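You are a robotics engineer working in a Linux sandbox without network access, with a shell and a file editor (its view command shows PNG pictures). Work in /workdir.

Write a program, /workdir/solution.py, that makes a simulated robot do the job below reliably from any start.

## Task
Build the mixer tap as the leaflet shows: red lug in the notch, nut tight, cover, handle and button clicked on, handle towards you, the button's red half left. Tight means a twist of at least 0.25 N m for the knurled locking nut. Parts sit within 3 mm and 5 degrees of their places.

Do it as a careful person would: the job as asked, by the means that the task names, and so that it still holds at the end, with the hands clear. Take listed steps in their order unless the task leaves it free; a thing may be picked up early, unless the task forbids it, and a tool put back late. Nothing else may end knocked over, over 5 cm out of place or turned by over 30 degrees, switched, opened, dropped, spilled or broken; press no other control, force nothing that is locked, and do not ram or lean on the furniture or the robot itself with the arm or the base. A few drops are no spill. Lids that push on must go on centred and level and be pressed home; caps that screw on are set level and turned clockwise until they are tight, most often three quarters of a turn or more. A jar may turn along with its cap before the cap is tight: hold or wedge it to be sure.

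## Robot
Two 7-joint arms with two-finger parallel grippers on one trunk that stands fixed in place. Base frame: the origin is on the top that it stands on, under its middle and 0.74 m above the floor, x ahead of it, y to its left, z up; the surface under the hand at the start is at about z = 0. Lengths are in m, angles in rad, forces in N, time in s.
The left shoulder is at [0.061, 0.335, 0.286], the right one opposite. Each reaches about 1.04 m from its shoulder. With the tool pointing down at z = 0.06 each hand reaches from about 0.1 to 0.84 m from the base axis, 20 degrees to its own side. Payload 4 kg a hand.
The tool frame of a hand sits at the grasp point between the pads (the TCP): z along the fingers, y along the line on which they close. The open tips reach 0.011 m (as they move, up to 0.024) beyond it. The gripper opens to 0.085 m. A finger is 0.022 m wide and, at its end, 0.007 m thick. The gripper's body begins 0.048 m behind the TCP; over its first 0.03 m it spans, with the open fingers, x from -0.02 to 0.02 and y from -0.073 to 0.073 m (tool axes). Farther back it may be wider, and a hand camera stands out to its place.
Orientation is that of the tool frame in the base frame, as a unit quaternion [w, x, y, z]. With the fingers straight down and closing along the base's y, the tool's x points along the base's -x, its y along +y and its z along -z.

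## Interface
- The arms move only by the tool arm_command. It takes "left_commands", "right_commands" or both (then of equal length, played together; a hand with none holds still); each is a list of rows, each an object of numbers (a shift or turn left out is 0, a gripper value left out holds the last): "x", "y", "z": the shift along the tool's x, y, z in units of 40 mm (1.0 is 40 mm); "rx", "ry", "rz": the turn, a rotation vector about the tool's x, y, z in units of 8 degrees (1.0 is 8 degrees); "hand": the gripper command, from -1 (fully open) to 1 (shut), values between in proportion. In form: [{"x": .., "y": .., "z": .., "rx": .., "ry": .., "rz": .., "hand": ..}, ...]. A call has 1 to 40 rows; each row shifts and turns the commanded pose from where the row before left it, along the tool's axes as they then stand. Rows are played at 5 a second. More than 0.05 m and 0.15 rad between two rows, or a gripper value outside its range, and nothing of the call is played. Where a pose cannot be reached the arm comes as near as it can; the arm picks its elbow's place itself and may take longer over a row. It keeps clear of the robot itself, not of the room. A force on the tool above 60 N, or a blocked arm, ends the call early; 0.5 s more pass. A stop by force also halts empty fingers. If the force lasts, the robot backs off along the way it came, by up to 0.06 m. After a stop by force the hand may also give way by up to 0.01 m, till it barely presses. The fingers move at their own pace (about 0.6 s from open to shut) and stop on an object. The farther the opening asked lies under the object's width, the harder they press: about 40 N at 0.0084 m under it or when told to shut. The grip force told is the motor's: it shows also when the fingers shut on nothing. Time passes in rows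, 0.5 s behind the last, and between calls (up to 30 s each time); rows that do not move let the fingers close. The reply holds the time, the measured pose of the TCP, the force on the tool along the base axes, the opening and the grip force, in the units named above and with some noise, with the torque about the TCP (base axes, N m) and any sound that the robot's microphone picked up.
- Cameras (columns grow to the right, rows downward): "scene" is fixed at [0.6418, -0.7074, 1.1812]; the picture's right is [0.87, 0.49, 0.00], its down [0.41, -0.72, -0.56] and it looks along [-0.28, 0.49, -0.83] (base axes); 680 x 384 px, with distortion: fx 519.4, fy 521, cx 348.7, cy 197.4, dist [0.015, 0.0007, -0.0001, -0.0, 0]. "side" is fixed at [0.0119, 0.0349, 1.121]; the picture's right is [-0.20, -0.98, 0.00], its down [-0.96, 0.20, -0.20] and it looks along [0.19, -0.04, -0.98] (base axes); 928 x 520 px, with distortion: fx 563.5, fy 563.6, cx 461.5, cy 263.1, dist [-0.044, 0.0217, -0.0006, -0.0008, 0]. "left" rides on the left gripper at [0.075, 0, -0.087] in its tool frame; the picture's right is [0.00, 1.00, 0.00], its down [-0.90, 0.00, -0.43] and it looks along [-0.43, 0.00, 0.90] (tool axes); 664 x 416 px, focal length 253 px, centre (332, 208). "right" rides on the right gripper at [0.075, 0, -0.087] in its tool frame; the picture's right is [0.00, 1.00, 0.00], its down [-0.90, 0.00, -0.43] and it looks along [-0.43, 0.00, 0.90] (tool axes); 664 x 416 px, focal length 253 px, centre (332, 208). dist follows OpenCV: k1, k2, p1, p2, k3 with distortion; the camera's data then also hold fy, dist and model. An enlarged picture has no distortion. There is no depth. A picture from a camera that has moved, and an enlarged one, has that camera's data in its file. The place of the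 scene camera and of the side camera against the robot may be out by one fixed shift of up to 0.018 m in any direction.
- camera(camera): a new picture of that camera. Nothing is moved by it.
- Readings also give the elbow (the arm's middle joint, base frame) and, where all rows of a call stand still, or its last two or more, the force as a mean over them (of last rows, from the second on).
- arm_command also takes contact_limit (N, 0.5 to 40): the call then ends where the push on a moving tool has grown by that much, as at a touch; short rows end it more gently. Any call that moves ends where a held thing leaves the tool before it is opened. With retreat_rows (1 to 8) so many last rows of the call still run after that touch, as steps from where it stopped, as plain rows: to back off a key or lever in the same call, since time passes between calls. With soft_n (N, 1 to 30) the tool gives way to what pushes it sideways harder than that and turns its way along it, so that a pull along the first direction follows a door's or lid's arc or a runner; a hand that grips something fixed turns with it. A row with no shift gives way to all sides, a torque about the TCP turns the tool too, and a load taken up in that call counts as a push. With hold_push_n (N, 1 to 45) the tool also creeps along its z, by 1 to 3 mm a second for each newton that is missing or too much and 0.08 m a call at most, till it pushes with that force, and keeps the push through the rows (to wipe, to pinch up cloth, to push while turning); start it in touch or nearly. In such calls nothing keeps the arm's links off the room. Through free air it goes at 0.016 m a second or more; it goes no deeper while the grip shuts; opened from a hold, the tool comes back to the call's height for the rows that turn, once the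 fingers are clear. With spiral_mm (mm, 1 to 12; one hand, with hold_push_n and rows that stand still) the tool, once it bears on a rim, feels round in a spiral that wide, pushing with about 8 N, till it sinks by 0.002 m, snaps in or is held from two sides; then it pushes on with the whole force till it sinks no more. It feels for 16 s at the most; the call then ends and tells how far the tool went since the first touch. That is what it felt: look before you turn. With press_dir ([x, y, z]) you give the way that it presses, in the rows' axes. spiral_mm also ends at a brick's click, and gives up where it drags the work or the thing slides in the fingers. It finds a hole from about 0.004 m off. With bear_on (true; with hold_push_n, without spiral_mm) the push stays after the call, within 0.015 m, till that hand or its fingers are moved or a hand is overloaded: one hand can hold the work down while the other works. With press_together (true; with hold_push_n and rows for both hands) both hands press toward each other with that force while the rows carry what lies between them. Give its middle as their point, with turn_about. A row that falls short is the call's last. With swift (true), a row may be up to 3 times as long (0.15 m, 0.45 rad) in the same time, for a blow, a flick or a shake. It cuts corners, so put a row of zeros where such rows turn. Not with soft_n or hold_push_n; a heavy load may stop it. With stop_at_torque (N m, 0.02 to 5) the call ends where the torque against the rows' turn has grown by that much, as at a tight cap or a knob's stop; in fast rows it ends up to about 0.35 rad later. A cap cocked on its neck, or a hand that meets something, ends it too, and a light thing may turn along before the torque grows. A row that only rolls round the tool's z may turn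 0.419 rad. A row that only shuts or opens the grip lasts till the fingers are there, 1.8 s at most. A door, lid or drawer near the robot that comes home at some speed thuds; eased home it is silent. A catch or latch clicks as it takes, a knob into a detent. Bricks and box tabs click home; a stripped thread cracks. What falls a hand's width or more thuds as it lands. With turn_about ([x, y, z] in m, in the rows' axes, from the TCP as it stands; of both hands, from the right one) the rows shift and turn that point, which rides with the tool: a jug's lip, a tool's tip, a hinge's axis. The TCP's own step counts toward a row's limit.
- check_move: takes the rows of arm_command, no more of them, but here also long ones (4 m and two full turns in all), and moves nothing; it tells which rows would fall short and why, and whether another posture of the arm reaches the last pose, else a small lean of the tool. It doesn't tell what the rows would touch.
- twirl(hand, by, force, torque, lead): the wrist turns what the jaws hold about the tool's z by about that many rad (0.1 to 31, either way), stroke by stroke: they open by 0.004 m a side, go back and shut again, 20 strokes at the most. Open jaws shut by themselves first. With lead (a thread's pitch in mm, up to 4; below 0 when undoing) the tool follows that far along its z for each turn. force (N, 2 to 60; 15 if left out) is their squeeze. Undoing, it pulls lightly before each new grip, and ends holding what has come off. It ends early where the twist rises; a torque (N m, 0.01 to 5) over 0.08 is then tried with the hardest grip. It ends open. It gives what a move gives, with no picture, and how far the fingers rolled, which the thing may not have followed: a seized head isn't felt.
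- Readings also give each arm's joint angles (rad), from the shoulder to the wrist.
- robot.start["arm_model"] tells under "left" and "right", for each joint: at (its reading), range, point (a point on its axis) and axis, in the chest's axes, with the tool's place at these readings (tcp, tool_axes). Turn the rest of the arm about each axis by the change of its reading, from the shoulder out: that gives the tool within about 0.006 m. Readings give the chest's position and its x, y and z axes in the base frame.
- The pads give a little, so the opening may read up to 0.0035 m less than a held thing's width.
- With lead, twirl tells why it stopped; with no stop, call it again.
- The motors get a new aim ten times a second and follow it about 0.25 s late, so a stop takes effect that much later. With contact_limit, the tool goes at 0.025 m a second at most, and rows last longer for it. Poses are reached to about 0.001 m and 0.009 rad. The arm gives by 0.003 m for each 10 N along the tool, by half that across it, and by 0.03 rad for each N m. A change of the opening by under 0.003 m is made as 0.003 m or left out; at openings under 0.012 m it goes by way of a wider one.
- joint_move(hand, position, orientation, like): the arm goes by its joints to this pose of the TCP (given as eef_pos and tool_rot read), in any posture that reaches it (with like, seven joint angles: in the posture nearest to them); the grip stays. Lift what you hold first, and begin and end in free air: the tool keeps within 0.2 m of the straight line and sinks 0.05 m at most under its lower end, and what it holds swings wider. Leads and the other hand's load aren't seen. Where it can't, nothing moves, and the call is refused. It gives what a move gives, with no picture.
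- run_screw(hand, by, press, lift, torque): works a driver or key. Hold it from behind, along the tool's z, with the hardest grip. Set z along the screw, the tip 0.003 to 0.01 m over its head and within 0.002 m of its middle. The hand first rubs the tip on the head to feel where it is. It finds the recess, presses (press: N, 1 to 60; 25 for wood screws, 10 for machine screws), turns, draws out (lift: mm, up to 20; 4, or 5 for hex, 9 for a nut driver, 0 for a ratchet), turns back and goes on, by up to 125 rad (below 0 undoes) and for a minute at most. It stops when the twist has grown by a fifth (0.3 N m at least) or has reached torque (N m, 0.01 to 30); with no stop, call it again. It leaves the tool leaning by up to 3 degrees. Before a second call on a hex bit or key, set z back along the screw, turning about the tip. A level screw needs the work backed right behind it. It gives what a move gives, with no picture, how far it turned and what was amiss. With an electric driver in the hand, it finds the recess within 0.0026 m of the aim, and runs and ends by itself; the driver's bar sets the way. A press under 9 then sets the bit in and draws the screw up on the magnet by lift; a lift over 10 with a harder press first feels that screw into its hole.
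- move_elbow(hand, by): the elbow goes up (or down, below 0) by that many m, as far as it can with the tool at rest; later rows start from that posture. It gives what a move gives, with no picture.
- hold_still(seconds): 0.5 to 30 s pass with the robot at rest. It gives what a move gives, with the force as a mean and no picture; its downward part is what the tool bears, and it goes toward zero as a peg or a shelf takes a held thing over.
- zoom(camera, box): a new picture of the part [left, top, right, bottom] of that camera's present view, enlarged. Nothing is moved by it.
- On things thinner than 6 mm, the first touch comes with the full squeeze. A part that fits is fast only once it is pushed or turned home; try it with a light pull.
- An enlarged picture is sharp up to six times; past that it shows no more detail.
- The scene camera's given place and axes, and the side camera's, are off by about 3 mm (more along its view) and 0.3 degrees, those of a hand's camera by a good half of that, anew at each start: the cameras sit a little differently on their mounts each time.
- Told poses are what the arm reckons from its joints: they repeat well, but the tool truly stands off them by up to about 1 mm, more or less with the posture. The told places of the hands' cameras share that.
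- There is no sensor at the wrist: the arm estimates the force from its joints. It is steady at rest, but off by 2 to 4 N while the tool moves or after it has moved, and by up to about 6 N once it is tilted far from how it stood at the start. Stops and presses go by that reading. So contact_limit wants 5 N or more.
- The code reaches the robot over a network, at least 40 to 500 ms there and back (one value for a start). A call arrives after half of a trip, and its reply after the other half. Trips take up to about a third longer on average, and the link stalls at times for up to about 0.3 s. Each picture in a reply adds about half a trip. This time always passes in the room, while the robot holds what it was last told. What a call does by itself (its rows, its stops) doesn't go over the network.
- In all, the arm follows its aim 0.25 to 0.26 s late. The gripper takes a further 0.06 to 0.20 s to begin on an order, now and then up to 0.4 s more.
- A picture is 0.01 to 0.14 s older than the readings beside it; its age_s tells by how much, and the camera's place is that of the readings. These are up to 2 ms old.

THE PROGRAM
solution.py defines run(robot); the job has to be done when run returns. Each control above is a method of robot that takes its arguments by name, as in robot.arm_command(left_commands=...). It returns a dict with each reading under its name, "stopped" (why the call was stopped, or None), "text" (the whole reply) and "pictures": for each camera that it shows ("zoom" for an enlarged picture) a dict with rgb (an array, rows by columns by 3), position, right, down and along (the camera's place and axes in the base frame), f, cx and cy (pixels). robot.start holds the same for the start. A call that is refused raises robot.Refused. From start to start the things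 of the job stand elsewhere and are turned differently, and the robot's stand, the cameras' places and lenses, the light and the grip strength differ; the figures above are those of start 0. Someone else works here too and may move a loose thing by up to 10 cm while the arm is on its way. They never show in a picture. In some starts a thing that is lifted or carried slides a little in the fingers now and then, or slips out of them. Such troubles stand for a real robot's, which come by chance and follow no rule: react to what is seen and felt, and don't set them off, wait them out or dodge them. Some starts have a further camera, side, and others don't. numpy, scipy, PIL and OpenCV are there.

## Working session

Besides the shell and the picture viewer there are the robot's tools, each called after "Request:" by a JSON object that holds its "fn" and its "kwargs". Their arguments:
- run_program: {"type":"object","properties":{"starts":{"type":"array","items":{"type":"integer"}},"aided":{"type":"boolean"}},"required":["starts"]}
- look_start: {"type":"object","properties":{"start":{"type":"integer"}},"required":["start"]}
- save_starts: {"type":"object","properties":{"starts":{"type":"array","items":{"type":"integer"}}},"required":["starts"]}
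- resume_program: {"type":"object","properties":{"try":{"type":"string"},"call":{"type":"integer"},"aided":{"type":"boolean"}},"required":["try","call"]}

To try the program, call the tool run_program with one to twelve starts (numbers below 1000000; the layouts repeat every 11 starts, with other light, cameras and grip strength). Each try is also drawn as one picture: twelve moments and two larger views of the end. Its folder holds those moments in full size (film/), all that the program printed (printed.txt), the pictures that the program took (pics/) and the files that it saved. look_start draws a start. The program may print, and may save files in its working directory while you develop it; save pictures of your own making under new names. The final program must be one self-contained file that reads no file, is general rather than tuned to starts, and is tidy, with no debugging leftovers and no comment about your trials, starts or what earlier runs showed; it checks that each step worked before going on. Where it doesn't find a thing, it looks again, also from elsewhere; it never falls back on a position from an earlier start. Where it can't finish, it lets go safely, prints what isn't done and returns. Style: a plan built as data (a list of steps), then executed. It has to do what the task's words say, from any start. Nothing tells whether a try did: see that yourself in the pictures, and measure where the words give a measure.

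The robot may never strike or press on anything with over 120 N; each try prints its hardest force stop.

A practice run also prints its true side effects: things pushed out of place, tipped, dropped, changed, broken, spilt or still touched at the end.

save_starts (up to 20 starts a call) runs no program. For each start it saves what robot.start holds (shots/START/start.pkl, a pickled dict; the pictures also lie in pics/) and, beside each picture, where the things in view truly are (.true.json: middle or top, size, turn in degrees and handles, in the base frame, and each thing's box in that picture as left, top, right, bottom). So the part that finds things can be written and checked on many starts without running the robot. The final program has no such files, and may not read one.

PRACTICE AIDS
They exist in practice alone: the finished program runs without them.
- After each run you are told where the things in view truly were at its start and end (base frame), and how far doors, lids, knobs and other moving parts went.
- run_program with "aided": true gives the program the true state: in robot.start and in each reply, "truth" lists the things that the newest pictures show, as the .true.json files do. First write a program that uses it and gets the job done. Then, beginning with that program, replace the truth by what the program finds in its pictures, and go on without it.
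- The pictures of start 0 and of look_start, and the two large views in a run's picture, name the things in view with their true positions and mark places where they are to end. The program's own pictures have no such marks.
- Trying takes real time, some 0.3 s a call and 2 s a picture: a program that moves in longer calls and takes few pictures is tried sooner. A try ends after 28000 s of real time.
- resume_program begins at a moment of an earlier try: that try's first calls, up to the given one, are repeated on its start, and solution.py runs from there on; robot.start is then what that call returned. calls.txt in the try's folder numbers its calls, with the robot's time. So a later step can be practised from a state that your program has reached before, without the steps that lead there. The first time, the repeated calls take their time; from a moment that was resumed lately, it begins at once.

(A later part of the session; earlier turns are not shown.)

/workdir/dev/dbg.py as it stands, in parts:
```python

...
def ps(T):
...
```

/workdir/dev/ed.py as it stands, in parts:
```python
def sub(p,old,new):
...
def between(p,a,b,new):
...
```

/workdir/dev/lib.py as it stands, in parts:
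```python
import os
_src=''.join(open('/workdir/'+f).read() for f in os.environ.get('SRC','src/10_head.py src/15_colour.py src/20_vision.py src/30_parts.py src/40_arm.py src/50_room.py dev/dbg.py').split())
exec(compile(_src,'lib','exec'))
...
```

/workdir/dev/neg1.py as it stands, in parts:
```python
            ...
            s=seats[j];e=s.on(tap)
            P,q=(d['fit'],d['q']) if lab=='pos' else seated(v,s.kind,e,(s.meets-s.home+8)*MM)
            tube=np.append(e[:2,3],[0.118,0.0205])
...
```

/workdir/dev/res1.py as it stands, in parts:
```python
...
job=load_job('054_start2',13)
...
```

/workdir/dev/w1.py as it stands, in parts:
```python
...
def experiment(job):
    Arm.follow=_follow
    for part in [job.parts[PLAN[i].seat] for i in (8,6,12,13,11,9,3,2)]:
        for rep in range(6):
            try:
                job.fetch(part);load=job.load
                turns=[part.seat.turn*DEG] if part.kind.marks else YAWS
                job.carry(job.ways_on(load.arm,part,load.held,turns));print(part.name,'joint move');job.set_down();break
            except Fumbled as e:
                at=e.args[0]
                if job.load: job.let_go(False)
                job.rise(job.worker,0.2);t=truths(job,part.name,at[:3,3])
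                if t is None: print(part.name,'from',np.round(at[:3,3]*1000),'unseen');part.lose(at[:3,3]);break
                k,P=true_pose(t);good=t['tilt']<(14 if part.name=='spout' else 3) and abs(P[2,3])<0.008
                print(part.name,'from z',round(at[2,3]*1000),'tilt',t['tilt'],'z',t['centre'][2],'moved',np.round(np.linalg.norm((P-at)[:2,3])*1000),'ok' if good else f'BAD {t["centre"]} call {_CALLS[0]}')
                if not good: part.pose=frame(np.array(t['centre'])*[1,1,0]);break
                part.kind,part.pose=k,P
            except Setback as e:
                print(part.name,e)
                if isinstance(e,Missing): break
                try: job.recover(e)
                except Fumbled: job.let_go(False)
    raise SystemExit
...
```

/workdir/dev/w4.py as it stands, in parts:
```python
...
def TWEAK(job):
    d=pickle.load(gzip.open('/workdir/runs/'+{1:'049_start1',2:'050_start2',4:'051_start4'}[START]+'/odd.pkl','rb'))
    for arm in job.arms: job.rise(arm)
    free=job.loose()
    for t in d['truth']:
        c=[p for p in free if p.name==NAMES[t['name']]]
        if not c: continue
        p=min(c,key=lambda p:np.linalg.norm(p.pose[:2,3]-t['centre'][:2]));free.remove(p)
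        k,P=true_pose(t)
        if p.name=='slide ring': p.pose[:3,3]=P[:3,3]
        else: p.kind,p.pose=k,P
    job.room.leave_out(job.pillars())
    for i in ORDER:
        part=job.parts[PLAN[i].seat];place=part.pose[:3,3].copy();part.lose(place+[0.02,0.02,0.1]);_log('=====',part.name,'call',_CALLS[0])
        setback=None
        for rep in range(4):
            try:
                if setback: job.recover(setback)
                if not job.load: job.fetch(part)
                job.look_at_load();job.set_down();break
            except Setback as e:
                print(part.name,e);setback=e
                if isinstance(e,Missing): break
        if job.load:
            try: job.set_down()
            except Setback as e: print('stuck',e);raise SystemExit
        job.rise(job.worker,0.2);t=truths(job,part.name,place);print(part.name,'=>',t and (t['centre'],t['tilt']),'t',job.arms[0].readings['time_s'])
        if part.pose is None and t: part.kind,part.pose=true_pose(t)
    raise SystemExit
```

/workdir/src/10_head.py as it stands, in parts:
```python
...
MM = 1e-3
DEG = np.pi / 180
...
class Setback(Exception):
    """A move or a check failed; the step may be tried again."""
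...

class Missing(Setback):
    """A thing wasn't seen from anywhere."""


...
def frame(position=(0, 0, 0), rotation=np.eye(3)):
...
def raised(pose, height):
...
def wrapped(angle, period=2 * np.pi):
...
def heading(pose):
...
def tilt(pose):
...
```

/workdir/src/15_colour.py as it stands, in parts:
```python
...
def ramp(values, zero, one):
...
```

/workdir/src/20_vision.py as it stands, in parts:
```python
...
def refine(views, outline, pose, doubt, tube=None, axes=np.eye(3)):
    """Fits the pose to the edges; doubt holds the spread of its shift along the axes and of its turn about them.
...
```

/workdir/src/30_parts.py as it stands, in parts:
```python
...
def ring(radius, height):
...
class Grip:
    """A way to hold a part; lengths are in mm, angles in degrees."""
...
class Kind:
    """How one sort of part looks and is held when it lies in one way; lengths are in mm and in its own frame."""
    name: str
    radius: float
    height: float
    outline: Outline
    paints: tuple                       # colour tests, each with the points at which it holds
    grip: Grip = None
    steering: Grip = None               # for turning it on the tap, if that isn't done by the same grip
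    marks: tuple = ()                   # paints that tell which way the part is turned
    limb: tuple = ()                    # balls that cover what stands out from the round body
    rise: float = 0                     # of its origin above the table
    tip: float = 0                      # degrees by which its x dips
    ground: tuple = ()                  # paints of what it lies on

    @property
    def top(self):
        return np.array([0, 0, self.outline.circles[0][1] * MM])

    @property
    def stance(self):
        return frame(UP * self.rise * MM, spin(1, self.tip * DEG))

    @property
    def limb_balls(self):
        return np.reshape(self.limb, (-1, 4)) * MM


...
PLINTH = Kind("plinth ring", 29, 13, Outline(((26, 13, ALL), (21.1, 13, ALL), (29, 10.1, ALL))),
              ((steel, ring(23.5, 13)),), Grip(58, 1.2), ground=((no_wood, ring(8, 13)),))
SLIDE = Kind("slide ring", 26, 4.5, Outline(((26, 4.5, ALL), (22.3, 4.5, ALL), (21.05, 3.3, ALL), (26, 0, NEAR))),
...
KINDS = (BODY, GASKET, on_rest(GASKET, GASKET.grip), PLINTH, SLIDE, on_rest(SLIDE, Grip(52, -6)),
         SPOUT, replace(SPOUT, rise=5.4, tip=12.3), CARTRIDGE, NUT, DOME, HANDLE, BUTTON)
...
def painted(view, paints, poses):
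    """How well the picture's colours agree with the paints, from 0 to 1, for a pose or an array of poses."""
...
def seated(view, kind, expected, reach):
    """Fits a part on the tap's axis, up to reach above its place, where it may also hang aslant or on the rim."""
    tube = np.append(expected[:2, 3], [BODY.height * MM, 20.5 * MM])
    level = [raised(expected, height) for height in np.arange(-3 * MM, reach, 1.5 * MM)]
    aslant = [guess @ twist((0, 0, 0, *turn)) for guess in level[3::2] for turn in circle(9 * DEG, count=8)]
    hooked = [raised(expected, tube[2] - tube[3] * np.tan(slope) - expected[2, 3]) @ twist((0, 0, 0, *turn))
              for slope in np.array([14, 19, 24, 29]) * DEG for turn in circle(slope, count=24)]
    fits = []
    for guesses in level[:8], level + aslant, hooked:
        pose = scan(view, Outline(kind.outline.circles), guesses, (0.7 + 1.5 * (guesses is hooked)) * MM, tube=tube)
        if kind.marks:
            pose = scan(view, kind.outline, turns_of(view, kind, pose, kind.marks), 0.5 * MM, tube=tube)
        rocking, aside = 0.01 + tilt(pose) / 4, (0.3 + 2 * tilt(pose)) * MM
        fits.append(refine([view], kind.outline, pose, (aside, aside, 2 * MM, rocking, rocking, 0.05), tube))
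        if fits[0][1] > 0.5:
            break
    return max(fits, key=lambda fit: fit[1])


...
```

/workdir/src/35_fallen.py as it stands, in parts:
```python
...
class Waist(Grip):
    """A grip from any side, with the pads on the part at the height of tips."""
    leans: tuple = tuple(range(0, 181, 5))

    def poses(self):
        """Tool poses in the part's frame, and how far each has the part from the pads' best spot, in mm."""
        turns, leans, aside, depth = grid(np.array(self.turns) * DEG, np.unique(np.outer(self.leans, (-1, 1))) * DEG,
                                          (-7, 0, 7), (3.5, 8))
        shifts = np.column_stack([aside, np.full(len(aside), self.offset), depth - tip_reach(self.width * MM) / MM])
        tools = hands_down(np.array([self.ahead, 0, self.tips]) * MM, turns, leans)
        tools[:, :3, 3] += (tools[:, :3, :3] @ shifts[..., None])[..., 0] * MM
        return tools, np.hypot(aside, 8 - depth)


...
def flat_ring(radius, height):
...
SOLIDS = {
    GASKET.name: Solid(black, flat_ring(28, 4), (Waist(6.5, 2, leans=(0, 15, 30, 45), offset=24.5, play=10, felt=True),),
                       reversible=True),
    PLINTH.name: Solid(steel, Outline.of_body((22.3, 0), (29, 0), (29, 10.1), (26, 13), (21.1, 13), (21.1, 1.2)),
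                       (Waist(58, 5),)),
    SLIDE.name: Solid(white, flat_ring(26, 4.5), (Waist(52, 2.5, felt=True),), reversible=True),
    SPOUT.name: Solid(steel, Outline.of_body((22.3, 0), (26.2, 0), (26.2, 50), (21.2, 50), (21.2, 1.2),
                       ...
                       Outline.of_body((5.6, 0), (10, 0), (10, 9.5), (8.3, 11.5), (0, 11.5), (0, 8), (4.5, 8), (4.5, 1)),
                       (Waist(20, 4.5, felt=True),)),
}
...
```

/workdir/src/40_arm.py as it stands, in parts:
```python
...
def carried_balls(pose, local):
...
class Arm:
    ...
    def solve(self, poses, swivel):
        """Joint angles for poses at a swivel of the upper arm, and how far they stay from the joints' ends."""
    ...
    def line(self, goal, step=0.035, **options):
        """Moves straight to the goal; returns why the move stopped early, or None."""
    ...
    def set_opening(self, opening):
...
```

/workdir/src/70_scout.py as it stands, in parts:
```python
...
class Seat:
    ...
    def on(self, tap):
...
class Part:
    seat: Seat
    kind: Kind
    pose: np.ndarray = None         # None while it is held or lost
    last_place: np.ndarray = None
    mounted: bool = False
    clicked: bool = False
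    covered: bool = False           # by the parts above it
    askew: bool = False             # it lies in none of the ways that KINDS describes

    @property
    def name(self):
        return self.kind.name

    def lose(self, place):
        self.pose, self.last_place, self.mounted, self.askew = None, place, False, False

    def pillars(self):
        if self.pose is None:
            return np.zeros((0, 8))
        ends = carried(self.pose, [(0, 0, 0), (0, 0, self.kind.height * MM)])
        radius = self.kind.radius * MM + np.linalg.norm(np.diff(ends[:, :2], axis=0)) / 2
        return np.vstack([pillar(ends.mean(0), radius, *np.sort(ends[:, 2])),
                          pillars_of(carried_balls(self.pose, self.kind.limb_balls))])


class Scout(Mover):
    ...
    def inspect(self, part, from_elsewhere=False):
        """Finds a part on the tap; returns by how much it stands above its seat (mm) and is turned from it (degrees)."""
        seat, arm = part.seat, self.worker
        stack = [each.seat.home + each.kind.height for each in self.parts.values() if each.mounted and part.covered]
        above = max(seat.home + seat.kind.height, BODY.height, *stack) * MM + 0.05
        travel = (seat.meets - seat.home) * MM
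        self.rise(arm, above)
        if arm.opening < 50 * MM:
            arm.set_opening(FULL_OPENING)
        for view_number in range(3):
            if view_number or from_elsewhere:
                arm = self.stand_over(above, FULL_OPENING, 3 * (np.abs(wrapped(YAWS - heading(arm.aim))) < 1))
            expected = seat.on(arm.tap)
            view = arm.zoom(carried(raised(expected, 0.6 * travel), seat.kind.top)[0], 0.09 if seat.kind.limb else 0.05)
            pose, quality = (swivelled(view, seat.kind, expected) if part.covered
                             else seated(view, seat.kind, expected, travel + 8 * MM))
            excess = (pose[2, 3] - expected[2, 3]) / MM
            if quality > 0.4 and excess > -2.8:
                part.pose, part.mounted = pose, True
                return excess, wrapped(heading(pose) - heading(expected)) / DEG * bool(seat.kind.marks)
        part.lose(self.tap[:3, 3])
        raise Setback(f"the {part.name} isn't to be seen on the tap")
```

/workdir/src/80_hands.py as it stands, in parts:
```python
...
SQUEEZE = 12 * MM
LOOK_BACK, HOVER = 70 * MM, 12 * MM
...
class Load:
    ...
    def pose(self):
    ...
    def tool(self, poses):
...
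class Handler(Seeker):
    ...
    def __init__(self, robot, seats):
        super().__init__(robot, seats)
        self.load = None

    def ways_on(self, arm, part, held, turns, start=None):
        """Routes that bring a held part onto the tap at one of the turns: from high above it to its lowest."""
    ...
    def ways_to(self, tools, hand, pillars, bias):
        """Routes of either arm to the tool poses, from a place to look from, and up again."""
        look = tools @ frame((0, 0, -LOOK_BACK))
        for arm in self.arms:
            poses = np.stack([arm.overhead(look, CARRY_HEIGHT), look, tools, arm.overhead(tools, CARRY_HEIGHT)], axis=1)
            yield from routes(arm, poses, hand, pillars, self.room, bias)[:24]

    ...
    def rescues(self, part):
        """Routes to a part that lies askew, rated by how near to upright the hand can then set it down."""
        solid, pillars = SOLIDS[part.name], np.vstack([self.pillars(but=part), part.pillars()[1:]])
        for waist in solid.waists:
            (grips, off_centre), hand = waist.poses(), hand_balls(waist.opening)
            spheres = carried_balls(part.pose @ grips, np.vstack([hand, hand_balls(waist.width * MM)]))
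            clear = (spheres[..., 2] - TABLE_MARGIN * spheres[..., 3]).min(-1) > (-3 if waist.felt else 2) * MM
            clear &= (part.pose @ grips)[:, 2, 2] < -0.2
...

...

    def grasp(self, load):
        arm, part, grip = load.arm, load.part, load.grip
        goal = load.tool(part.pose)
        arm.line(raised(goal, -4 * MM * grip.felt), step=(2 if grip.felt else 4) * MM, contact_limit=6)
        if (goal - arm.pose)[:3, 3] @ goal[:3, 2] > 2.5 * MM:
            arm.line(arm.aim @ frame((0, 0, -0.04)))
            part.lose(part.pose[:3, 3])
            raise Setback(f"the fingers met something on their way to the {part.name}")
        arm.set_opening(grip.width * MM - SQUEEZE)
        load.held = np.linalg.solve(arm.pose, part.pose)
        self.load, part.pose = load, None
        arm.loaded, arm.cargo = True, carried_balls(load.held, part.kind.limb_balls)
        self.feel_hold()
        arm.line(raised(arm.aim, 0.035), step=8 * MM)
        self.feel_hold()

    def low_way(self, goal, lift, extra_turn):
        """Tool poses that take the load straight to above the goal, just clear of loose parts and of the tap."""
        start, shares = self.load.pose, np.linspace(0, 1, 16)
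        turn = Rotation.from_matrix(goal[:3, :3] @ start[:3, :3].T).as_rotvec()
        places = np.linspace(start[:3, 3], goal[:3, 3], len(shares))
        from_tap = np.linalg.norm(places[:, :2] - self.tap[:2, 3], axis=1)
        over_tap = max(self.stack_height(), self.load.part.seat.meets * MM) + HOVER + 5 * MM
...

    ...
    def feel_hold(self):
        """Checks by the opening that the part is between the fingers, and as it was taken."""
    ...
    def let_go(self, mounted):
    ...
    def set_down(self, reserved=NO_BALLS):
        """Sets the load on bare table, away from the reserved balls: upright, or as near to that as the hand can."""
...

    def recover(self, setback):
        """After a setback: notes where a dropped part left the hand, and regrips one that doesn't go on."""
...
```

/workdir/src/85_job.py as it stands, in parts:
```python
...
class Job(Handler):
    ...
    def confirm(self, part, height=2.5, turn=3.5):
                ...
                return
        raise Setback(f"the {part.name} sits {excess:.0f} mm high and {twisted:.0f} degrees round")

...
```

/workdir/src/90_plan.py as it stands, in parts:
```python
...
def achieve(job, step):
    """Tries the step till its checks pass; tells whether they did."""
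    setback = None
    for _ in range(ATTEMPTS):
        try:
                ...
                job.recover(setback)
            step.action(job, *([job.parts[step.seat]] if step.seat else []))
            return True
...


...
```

```bash
cd /workdir && python3 - <<'E'
exec(open('dev/ed.py').read())
# identity check on the tap
sub('src/30_parts.py','''        fits.append(refine([view], kind.outline, pose, (aside, aside, 2 * MM, rocking, rocking, 0.05), tube))
        if fits[0][1] > 0.5:
''','''        pose, quality = refine([view], kind.outline, pose, (aside, aside, 2 * MM, rocking, rocking, 0.05), tube)
        sunk = pose[2, 3] - kind.radius * MM * np.sin(tilt(pose)) < expected[2, 3] - 3 * MM
        fits.append((pose, 0 if sunk else quality * ramp(painted(view, kind.paints[:1], pose), 0, 0.25)))
        if fits[0][1] > kind.sure + 0.1:
''')
sub('src/30_parts.py','''    ground: tuple = ()                  # paints of what it lies on
''','''    ground: tuple = ()                  # paints of what it lies on
    sure: float = 0.4                   # the share of its edges that tells it from the parts under it
''')
sub('src/30_parts.py','Grip(58, 1.2), ground=((no_wood, ring(8, 13)),))','Grip(58, 1.2), ground=((no_wood, ring(8, 13)),), sure=0.6)')
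sub('src/70_scout.py','''            excess = (pose[2, 3] - expected[2, 3]) / MM
            if quality > 0.4 and excess > -2.8:
                part.pose, part.mounted = pose, True
                return excess, wrapped(heading(pose) - heading(expected)) / DEG * bool(seat.kind.marks)
''','''            if quality > seat.kind.sure:
                part.kind, part.pose, part.mounted = seat.kind, pose, True
                twisted = wrapped(heading(pose) - heading(expected)) if seat.kind.marks else 0
                return (pose[2, 3] - expected[2, 3]) / MM, twisted / DEG
''')
# waists
sub('src/35_fallen.py','''    leans: tuple = tuple(range(0, 181, 5))
''','''    leans: tuple = tuple(range(0, 181, 5))
    depths: tuple = (4, 8)              # by which the tips reach past that spot
''')
sub('src/35_fallen.py','(-7, 0, 7), (3.5, 8))','(-7, 0, 7), self.depths)')
sub('src/35_fallen.py','''(Waist(6.5, 2, leans=(0, 15, 30, 45), offset=24.5, play=10, felt=True),),
                       reversible=True),''','''
                       (Waist(6.5, 2, leans=(0, 15, 30, 45), depths=(2, 5), offset=24.5, play=10, felt=True),), True),''')
sub('src/35_fallen.py','flat_ring(28, 4), \n','flat_ring(28, 4),\n')
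sub('src/35_fallen.py','(Waist(52, 2.5, felt=True),), reversible=True)','(Waist(52, 2.5, depths=(2, 5), felt=True),), True)')
sub('src/35_fallen.py','(Waist(20, 4.5, felt=True),)','(Waist(20, 4, felt=True),)')
sub('src/80_hands.py','(-3 if waist.felt else 2) * MM','(-1.2 if waist.felt else 2) * MM')
# failed grips
sub('src/80_hands.py','''        self.load = None

    def ways_on''','''        self.load, self.failures = None, []

    def ways_on''')
sub('src/80_hands.py','''        """Routes of either arm to the tool poses, from a place to look from, and up again."""
        look = tools @ frame((0, 0, -LOOK_BACK))
''','''        """Routes of either arm to the tool poses, from a place to look from, and up again; grips that failed cost more."""
        look = tools @ frame((0, 0, -LOOK_BACK))
        for failure in self.failures:
            near = np.linalg.norm(tools[:, :3, 3] - failure[:3, 3], axis=1) < 0.02
            bias = bias + 3 * near * (np.abs(tools[:, :3, 1] @ failure[:3, 1]) > 0.9)
''')
between('src/80_hands.py','    def grasp(self, load)','    def low_way','''    def grasp(self, load):
        arm, part, grip = load.arm, load.part, load.grip
        goal = load.tool(part.pose)
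        self.failures.append(goal)
        arm.line(raised(goal, -4 * MM * grip.felt), step=(2 if grip.felt else 4) * MM, contact_limit=6)
        short = (arm.pose[2, 3] - goal[2, 3]) / MM
        if short > 2.5 + part.askew:
            arm.line(arm.aim @ frame((0, 0, -0.04)))
            part.lose(part.pose[:3, 3])
            raise Setback(f"the fingers met something on their way to the {part.name}")
        if short < -2:
            arm.line(raised(goal, -0.5 * MM))
        arm.set_opening(grip.width * MM - SQUEEZE)
        load.held = np.linalg.solve(arm.pose, part.pose)
        self.load, part.pose = load, None
        arm.loaded, arm.cargo = True, carried_balls(load.held, part.kind.limb_balls)
        self.feel_hold()
        arm.line(raised(arm.aim, 0.035), step=8 * MM)
        self.feel_hold()
        self.failures.pop()

''')
between('src/80_hands.py','    def recover',None,'''    def recover(self, setback, part):
        """After a setback: notes where a dropped part left the hand, and starts afresh with one that doesn't go on."""
        load = self.load
        if load and isinstance(setback, Dropped):
            over_tap = np.linalg.norm((load.pose - self.tap)[:2, 3]) < 0.015
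            self.let_go(mounted=over_tap)
            if not over_tap:
                load.part.lose(load.pose[:3, 3])
        elif load and (load.unfit or load.offers > 1):
            self.set_down()
        elif isinstance(setback, Misplaced) and not (part.clicked or part.covered):
            part.misfits += 1
            if part.misfits % 2 == 0:
                part.mounted, part.askew = False, True


''')
sub('src/70_scout.py','''    askew: bool = False             # it lies in none of the ways that KINDS describes
''','''    askew: bool = False             # it lies in none of the ways that KINDS describes
    misfits: int = 0
''')
sub('src/10_head.py','''class Missing(Setback):''','''class Misplaced(Setback):
    """The part is on the tap, but not in its place."""


class Missing(Setback):''')
sub('src/85_job.py','raise Setback(f"the {part.name} sits','raise Misplaced(f"the {part.name} sits')
sub('src/90_plan.py','''    setback = None
''','''    setback, part = None, job.parts.get(step.seat)
''')
sub('src/90_plan.py','job.recover(setback)','job.recover(setback, part)')
sub('src/90_plan.py','step.action(job, *([job.parts[step.seat]] if step.seat else []))','step.action(job, *[part] * bool(part))')
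sub('dev/w4.py','job.recover(setback)','job.recover(setback,part)')
sub('dev/w1.py','job.recover(e)','job.recover(e,part)')
E
sed -i "s/P,q=(d\['fit'\],d\['q'\]) if lab=='pos' else seated/P,q=seated/" dev/neg1.py; python3 dev/neg1.py | grep -v "neg \[ *0\.[0-3]"; python3 dev/res1.py
```

```text
0 gasket pos n 22 q [0.79 0.8  0.81 0.86] ex [-0.7 -0.6  0.8 39.9] tilt [ 0.3  0.3 11.1] col [0.94 1.   1.   1.  ]
1 plinth ring pos n 22 q [0.27 0.76 0.78 0.87] ex [-2.9 -0.3  0.7  0.8] tilt [0.3 0.4 0.5] col [0.59 0.59 0.62 0.67]
      neg [0.54 5.68 8.22 1.  ] 046_start53/f016_seated_gasket.pkl
      neg [0.54 6.65 8.45 1.  ] 055_start11/f016_seated_gasket.pkl
      neg [0.51 4.91 8.   1.  ] 054_start2/f016_seated_gasket.pkl
      neg [0.49 5.88 8.96 1.  ] 054_start1/f016_seated_gasket.pkl
2 slide ring pos n 20 q [0.69 0.69 0.72 0.78] ex [-0.   0.   1.1  1.5] tilt [0.3 0.3 0.3] col [0.52 0.53 0.61 0.79]
      neg [ 0.48 -2.4   0.16  0.55] 055_start9/f050_seated_plinth.pkl
      neg [ 0.44 -2.04  0.12  0.49] 046_start53/f020_seated_plinth.pkl
3 spout pos n 20 q [0.68 0.68 0.68 0.75] ex [-1.9 -1.3  2.1  2.8] tilt [0.6 0.6 0.7] col [0.61 0.62 0.63 0.71]
4 slide ring pos n 20 q [0.   0.74 0.74 0.82] ex [-3.6  0.3  1.7  2.1] tilt [1.5 1.5 1.6] col [0.   0.55 0.63 0.81]
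      neg [ 0.59 -2.92  0.    0.6 ] 046_start55/f032_seated_spout.pkl
      neg [ 0.57 -0.94  0.32  0.63] 054_start2/f066_seated_spout.pkl
      neg [ 0.54 -2.65  0.07  0.46] 055_start11/f037_seated_spout.pkl
      neg [ 0.53 -0.73  0.4   0.67] 054_start5/f040_seated_spout.pkl
5 cartridge pos n 20 q [0.7  0.78 0.78 0.82] ex [-0.5 -0.4  1.5  1.5] tilt [0.5 0.5 0.6] col [0.61 0.84 0.94 0.97]
6 nut pos n 20 q [0.5  0.52 0.54 0.61] ex [-1.3 -1.2  0.3  0.7] tilt [0.4 0.5 0.5] col [0.27 0.55 0.59 0.8 ]
7 dome cover pos n 20 q [0.77 0.79 0.79 0.82] ex [-0.4 -0.4  0.2  0.4] tilt [0.2 0.3 0.3] col [1. 1. 1. 1.]
8 handle pos n 20 q [0.58 0.66 0.68 0.73] ex [-2.6 -1.8  1.6  2.3] tilt [0.7 0.8 0.8] col [1. 1. 1. 1.]
9 button pos n 18 q [0.   0.77 0.78 0.84] ex [-1.2 -1.1  1.   4.3] tilt [0.4 0.4 0.5] col [0.   0.83 0.86 1.02]
      neg [0.   5.69 0.03 0.  ] 046_start50/f063_seated_handle.pkl
      neg [0.   2.53 0.05 0.  ] 046_start51/f061_seated_handle.pkl
button       tilt  180: 48 routes 1s cost 17.4 right lean 70 -> tilt 66 lean 44 z 12 held at [-7. -0. -4.]
button       tilt   90: 48 routes 0s cost 3.7 left lean 15 -> tilt 3 lean 72 z 2 held at [-7. -0. -4.]
nut          tilt  180: 48 routes 0s cost 17.1 right lean 70 -> tilt 60 lean 50 z 26 held at [-7. -0. -4.]
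nut          tilt   90: 48 routes 1s cost 2.4 left lean 25 -> tilt 0 lean 70 z 5 held at [-0.  0. -8.]
dome cover   tilt  180: 48 routes 3s cost 15.4 right lean 40 -> tilt 60 lean 80 z 27 held at [-0.  0. -8.]
dome cover   tilt   90: 48 routes 1s cost 2.4 left lean 25 -> tilt 0 lean 70 z 4 held at [-0. -0. -8.]
plinth ring  tilt  180: 48 routes 0s cost 16.8 right lean 70 -> tilt 60 lean 50 z 28 held at [-7.  0. -4.]
plinth ring  tilt   90: 48 routes 1s cost 2.9 left lean 25 -> tilt 3 lean 67 z 6 held at [ 0.  0. -8.]
cartridge    tilt  180: 48 routes 1s cost 12.7 left lean 55 -> tilt 45 lean 80 z 14 held at [ 0. -0. -8.]
cartridge    tilt   90: 96 routes 0s cost 3.1 left lean 15 -> tilt 0 lean 75 z -0 held at [ 0. -0. -8.]
handle       tilt  180: 48 routes 3s cost 14.4 left lean 45 -> tilt 54 lean 81 z 27 held at [ 0. -0. -8.]
handle       tilt   90: 48 routes 1s cost 3.9 right lean 38 -> tilt 0 lean 55 z 5 held at [ 7.  0. -4.]
slide ring   tilt  180: 0 routes 0s
slide ring   tilt   90: 48 routes 1s cost 3.2 left lean 25 -> tilt 0 lean 70 z 2 held at [-7.  0. -5.]
gasket       tilt  180: 0 routes 0s
gasket       tilt   90: 24 routes 0s cost 6.4 left lean 47 -> tilt 0 lean 45 z 5 held at [  7.  -24.5  -5. ]
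```

```bash
cd /workdir && ls && wc -l src/*.py && cat mk.sh build.sh && cat dev/fumble.py
```

```text
build.sh
dev
mk.sh
my
pics
runs
shots
solution.py
src
src_bak_ctx5
src_bak_ctx6
src_old1
src_old2
start0
   121 src/10_head.py
    68 src/15_colour.py
   223 src/20_vision.py
   284 src/30_parts.py
   138 src/35_fallen.py
   228 src/40_arm.py
   112 src/50_room.py
    63 src/60_mover.py
   232 src/70_scout.py
    80 src/75_seeker.py
   228 src/80_hands.py
   170 src/85_job.py
    55 src/90_plan.py
  2002 total
#!/bin/bash
# dev build; extra python lines as arguments
cd /workdir; cat src/[1-9]*.py dev/dbg.py dev/hooks.py > solution.py; for l in "$@"; do echo "$l" >> solution.py; done; python3 -m py_compile solution.py && rm -rf __pycache__; python3 -m pyflakes solution.py 2>/dev/null | head
#!/bin/bash
# usage: build.sh files...  -> solution.py
cd /workdir; cat "$@" > solution.py; python3 -m py_compile solution.py && rm -rf __pycache__
import random
random.seed(START*7+1);_play=Arm.play;_LEFT={}
CHANCE=0.5
def _fplay(self,rows,**o):
    job=_JOB[0];load=job.load
    if not(self.loaded and load and 'x' in rows[0]) or o: return _play(self,rows,**o)
    key=load.part.seat
    if key not in _LEFT: _LEFT[key]=random.randint(1,34) if random.random()<CHANCE else 10**9
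    _LEFT[key]-=len(rows)
    if _LEFT[key]>0: return _play(self,rows,**o)
    k=max(0,len(rows)-1+_LEFT[key]);_LEFT[key]=10**9;rows=[dict(r) for r in rows[:k+3]]
    rows[k]['hand']=float(1-2*(load.grip.width+8)*MM/FULL_OPENING);self.loaded=False
    _play(self,rows);self.aim=self.pose;_play(self,[{'hand':float(np.clip(1-2*(load.grip.width*MM-SQUEEZE)/FULL_OPENING,-1,1))}]);self.loaded=True
    print('FUMBLE',load.part.name,np.round((load.pose-job.tap)[:3,3]*1000),'w',self.opening)
    if self.opening<max(load.grip.width*MM-SQUEEZE,0)+1.5*MM: raise Dropped('fumbled')
    raise Setback('fumbled, still held')
Arm.play=_fplay
```

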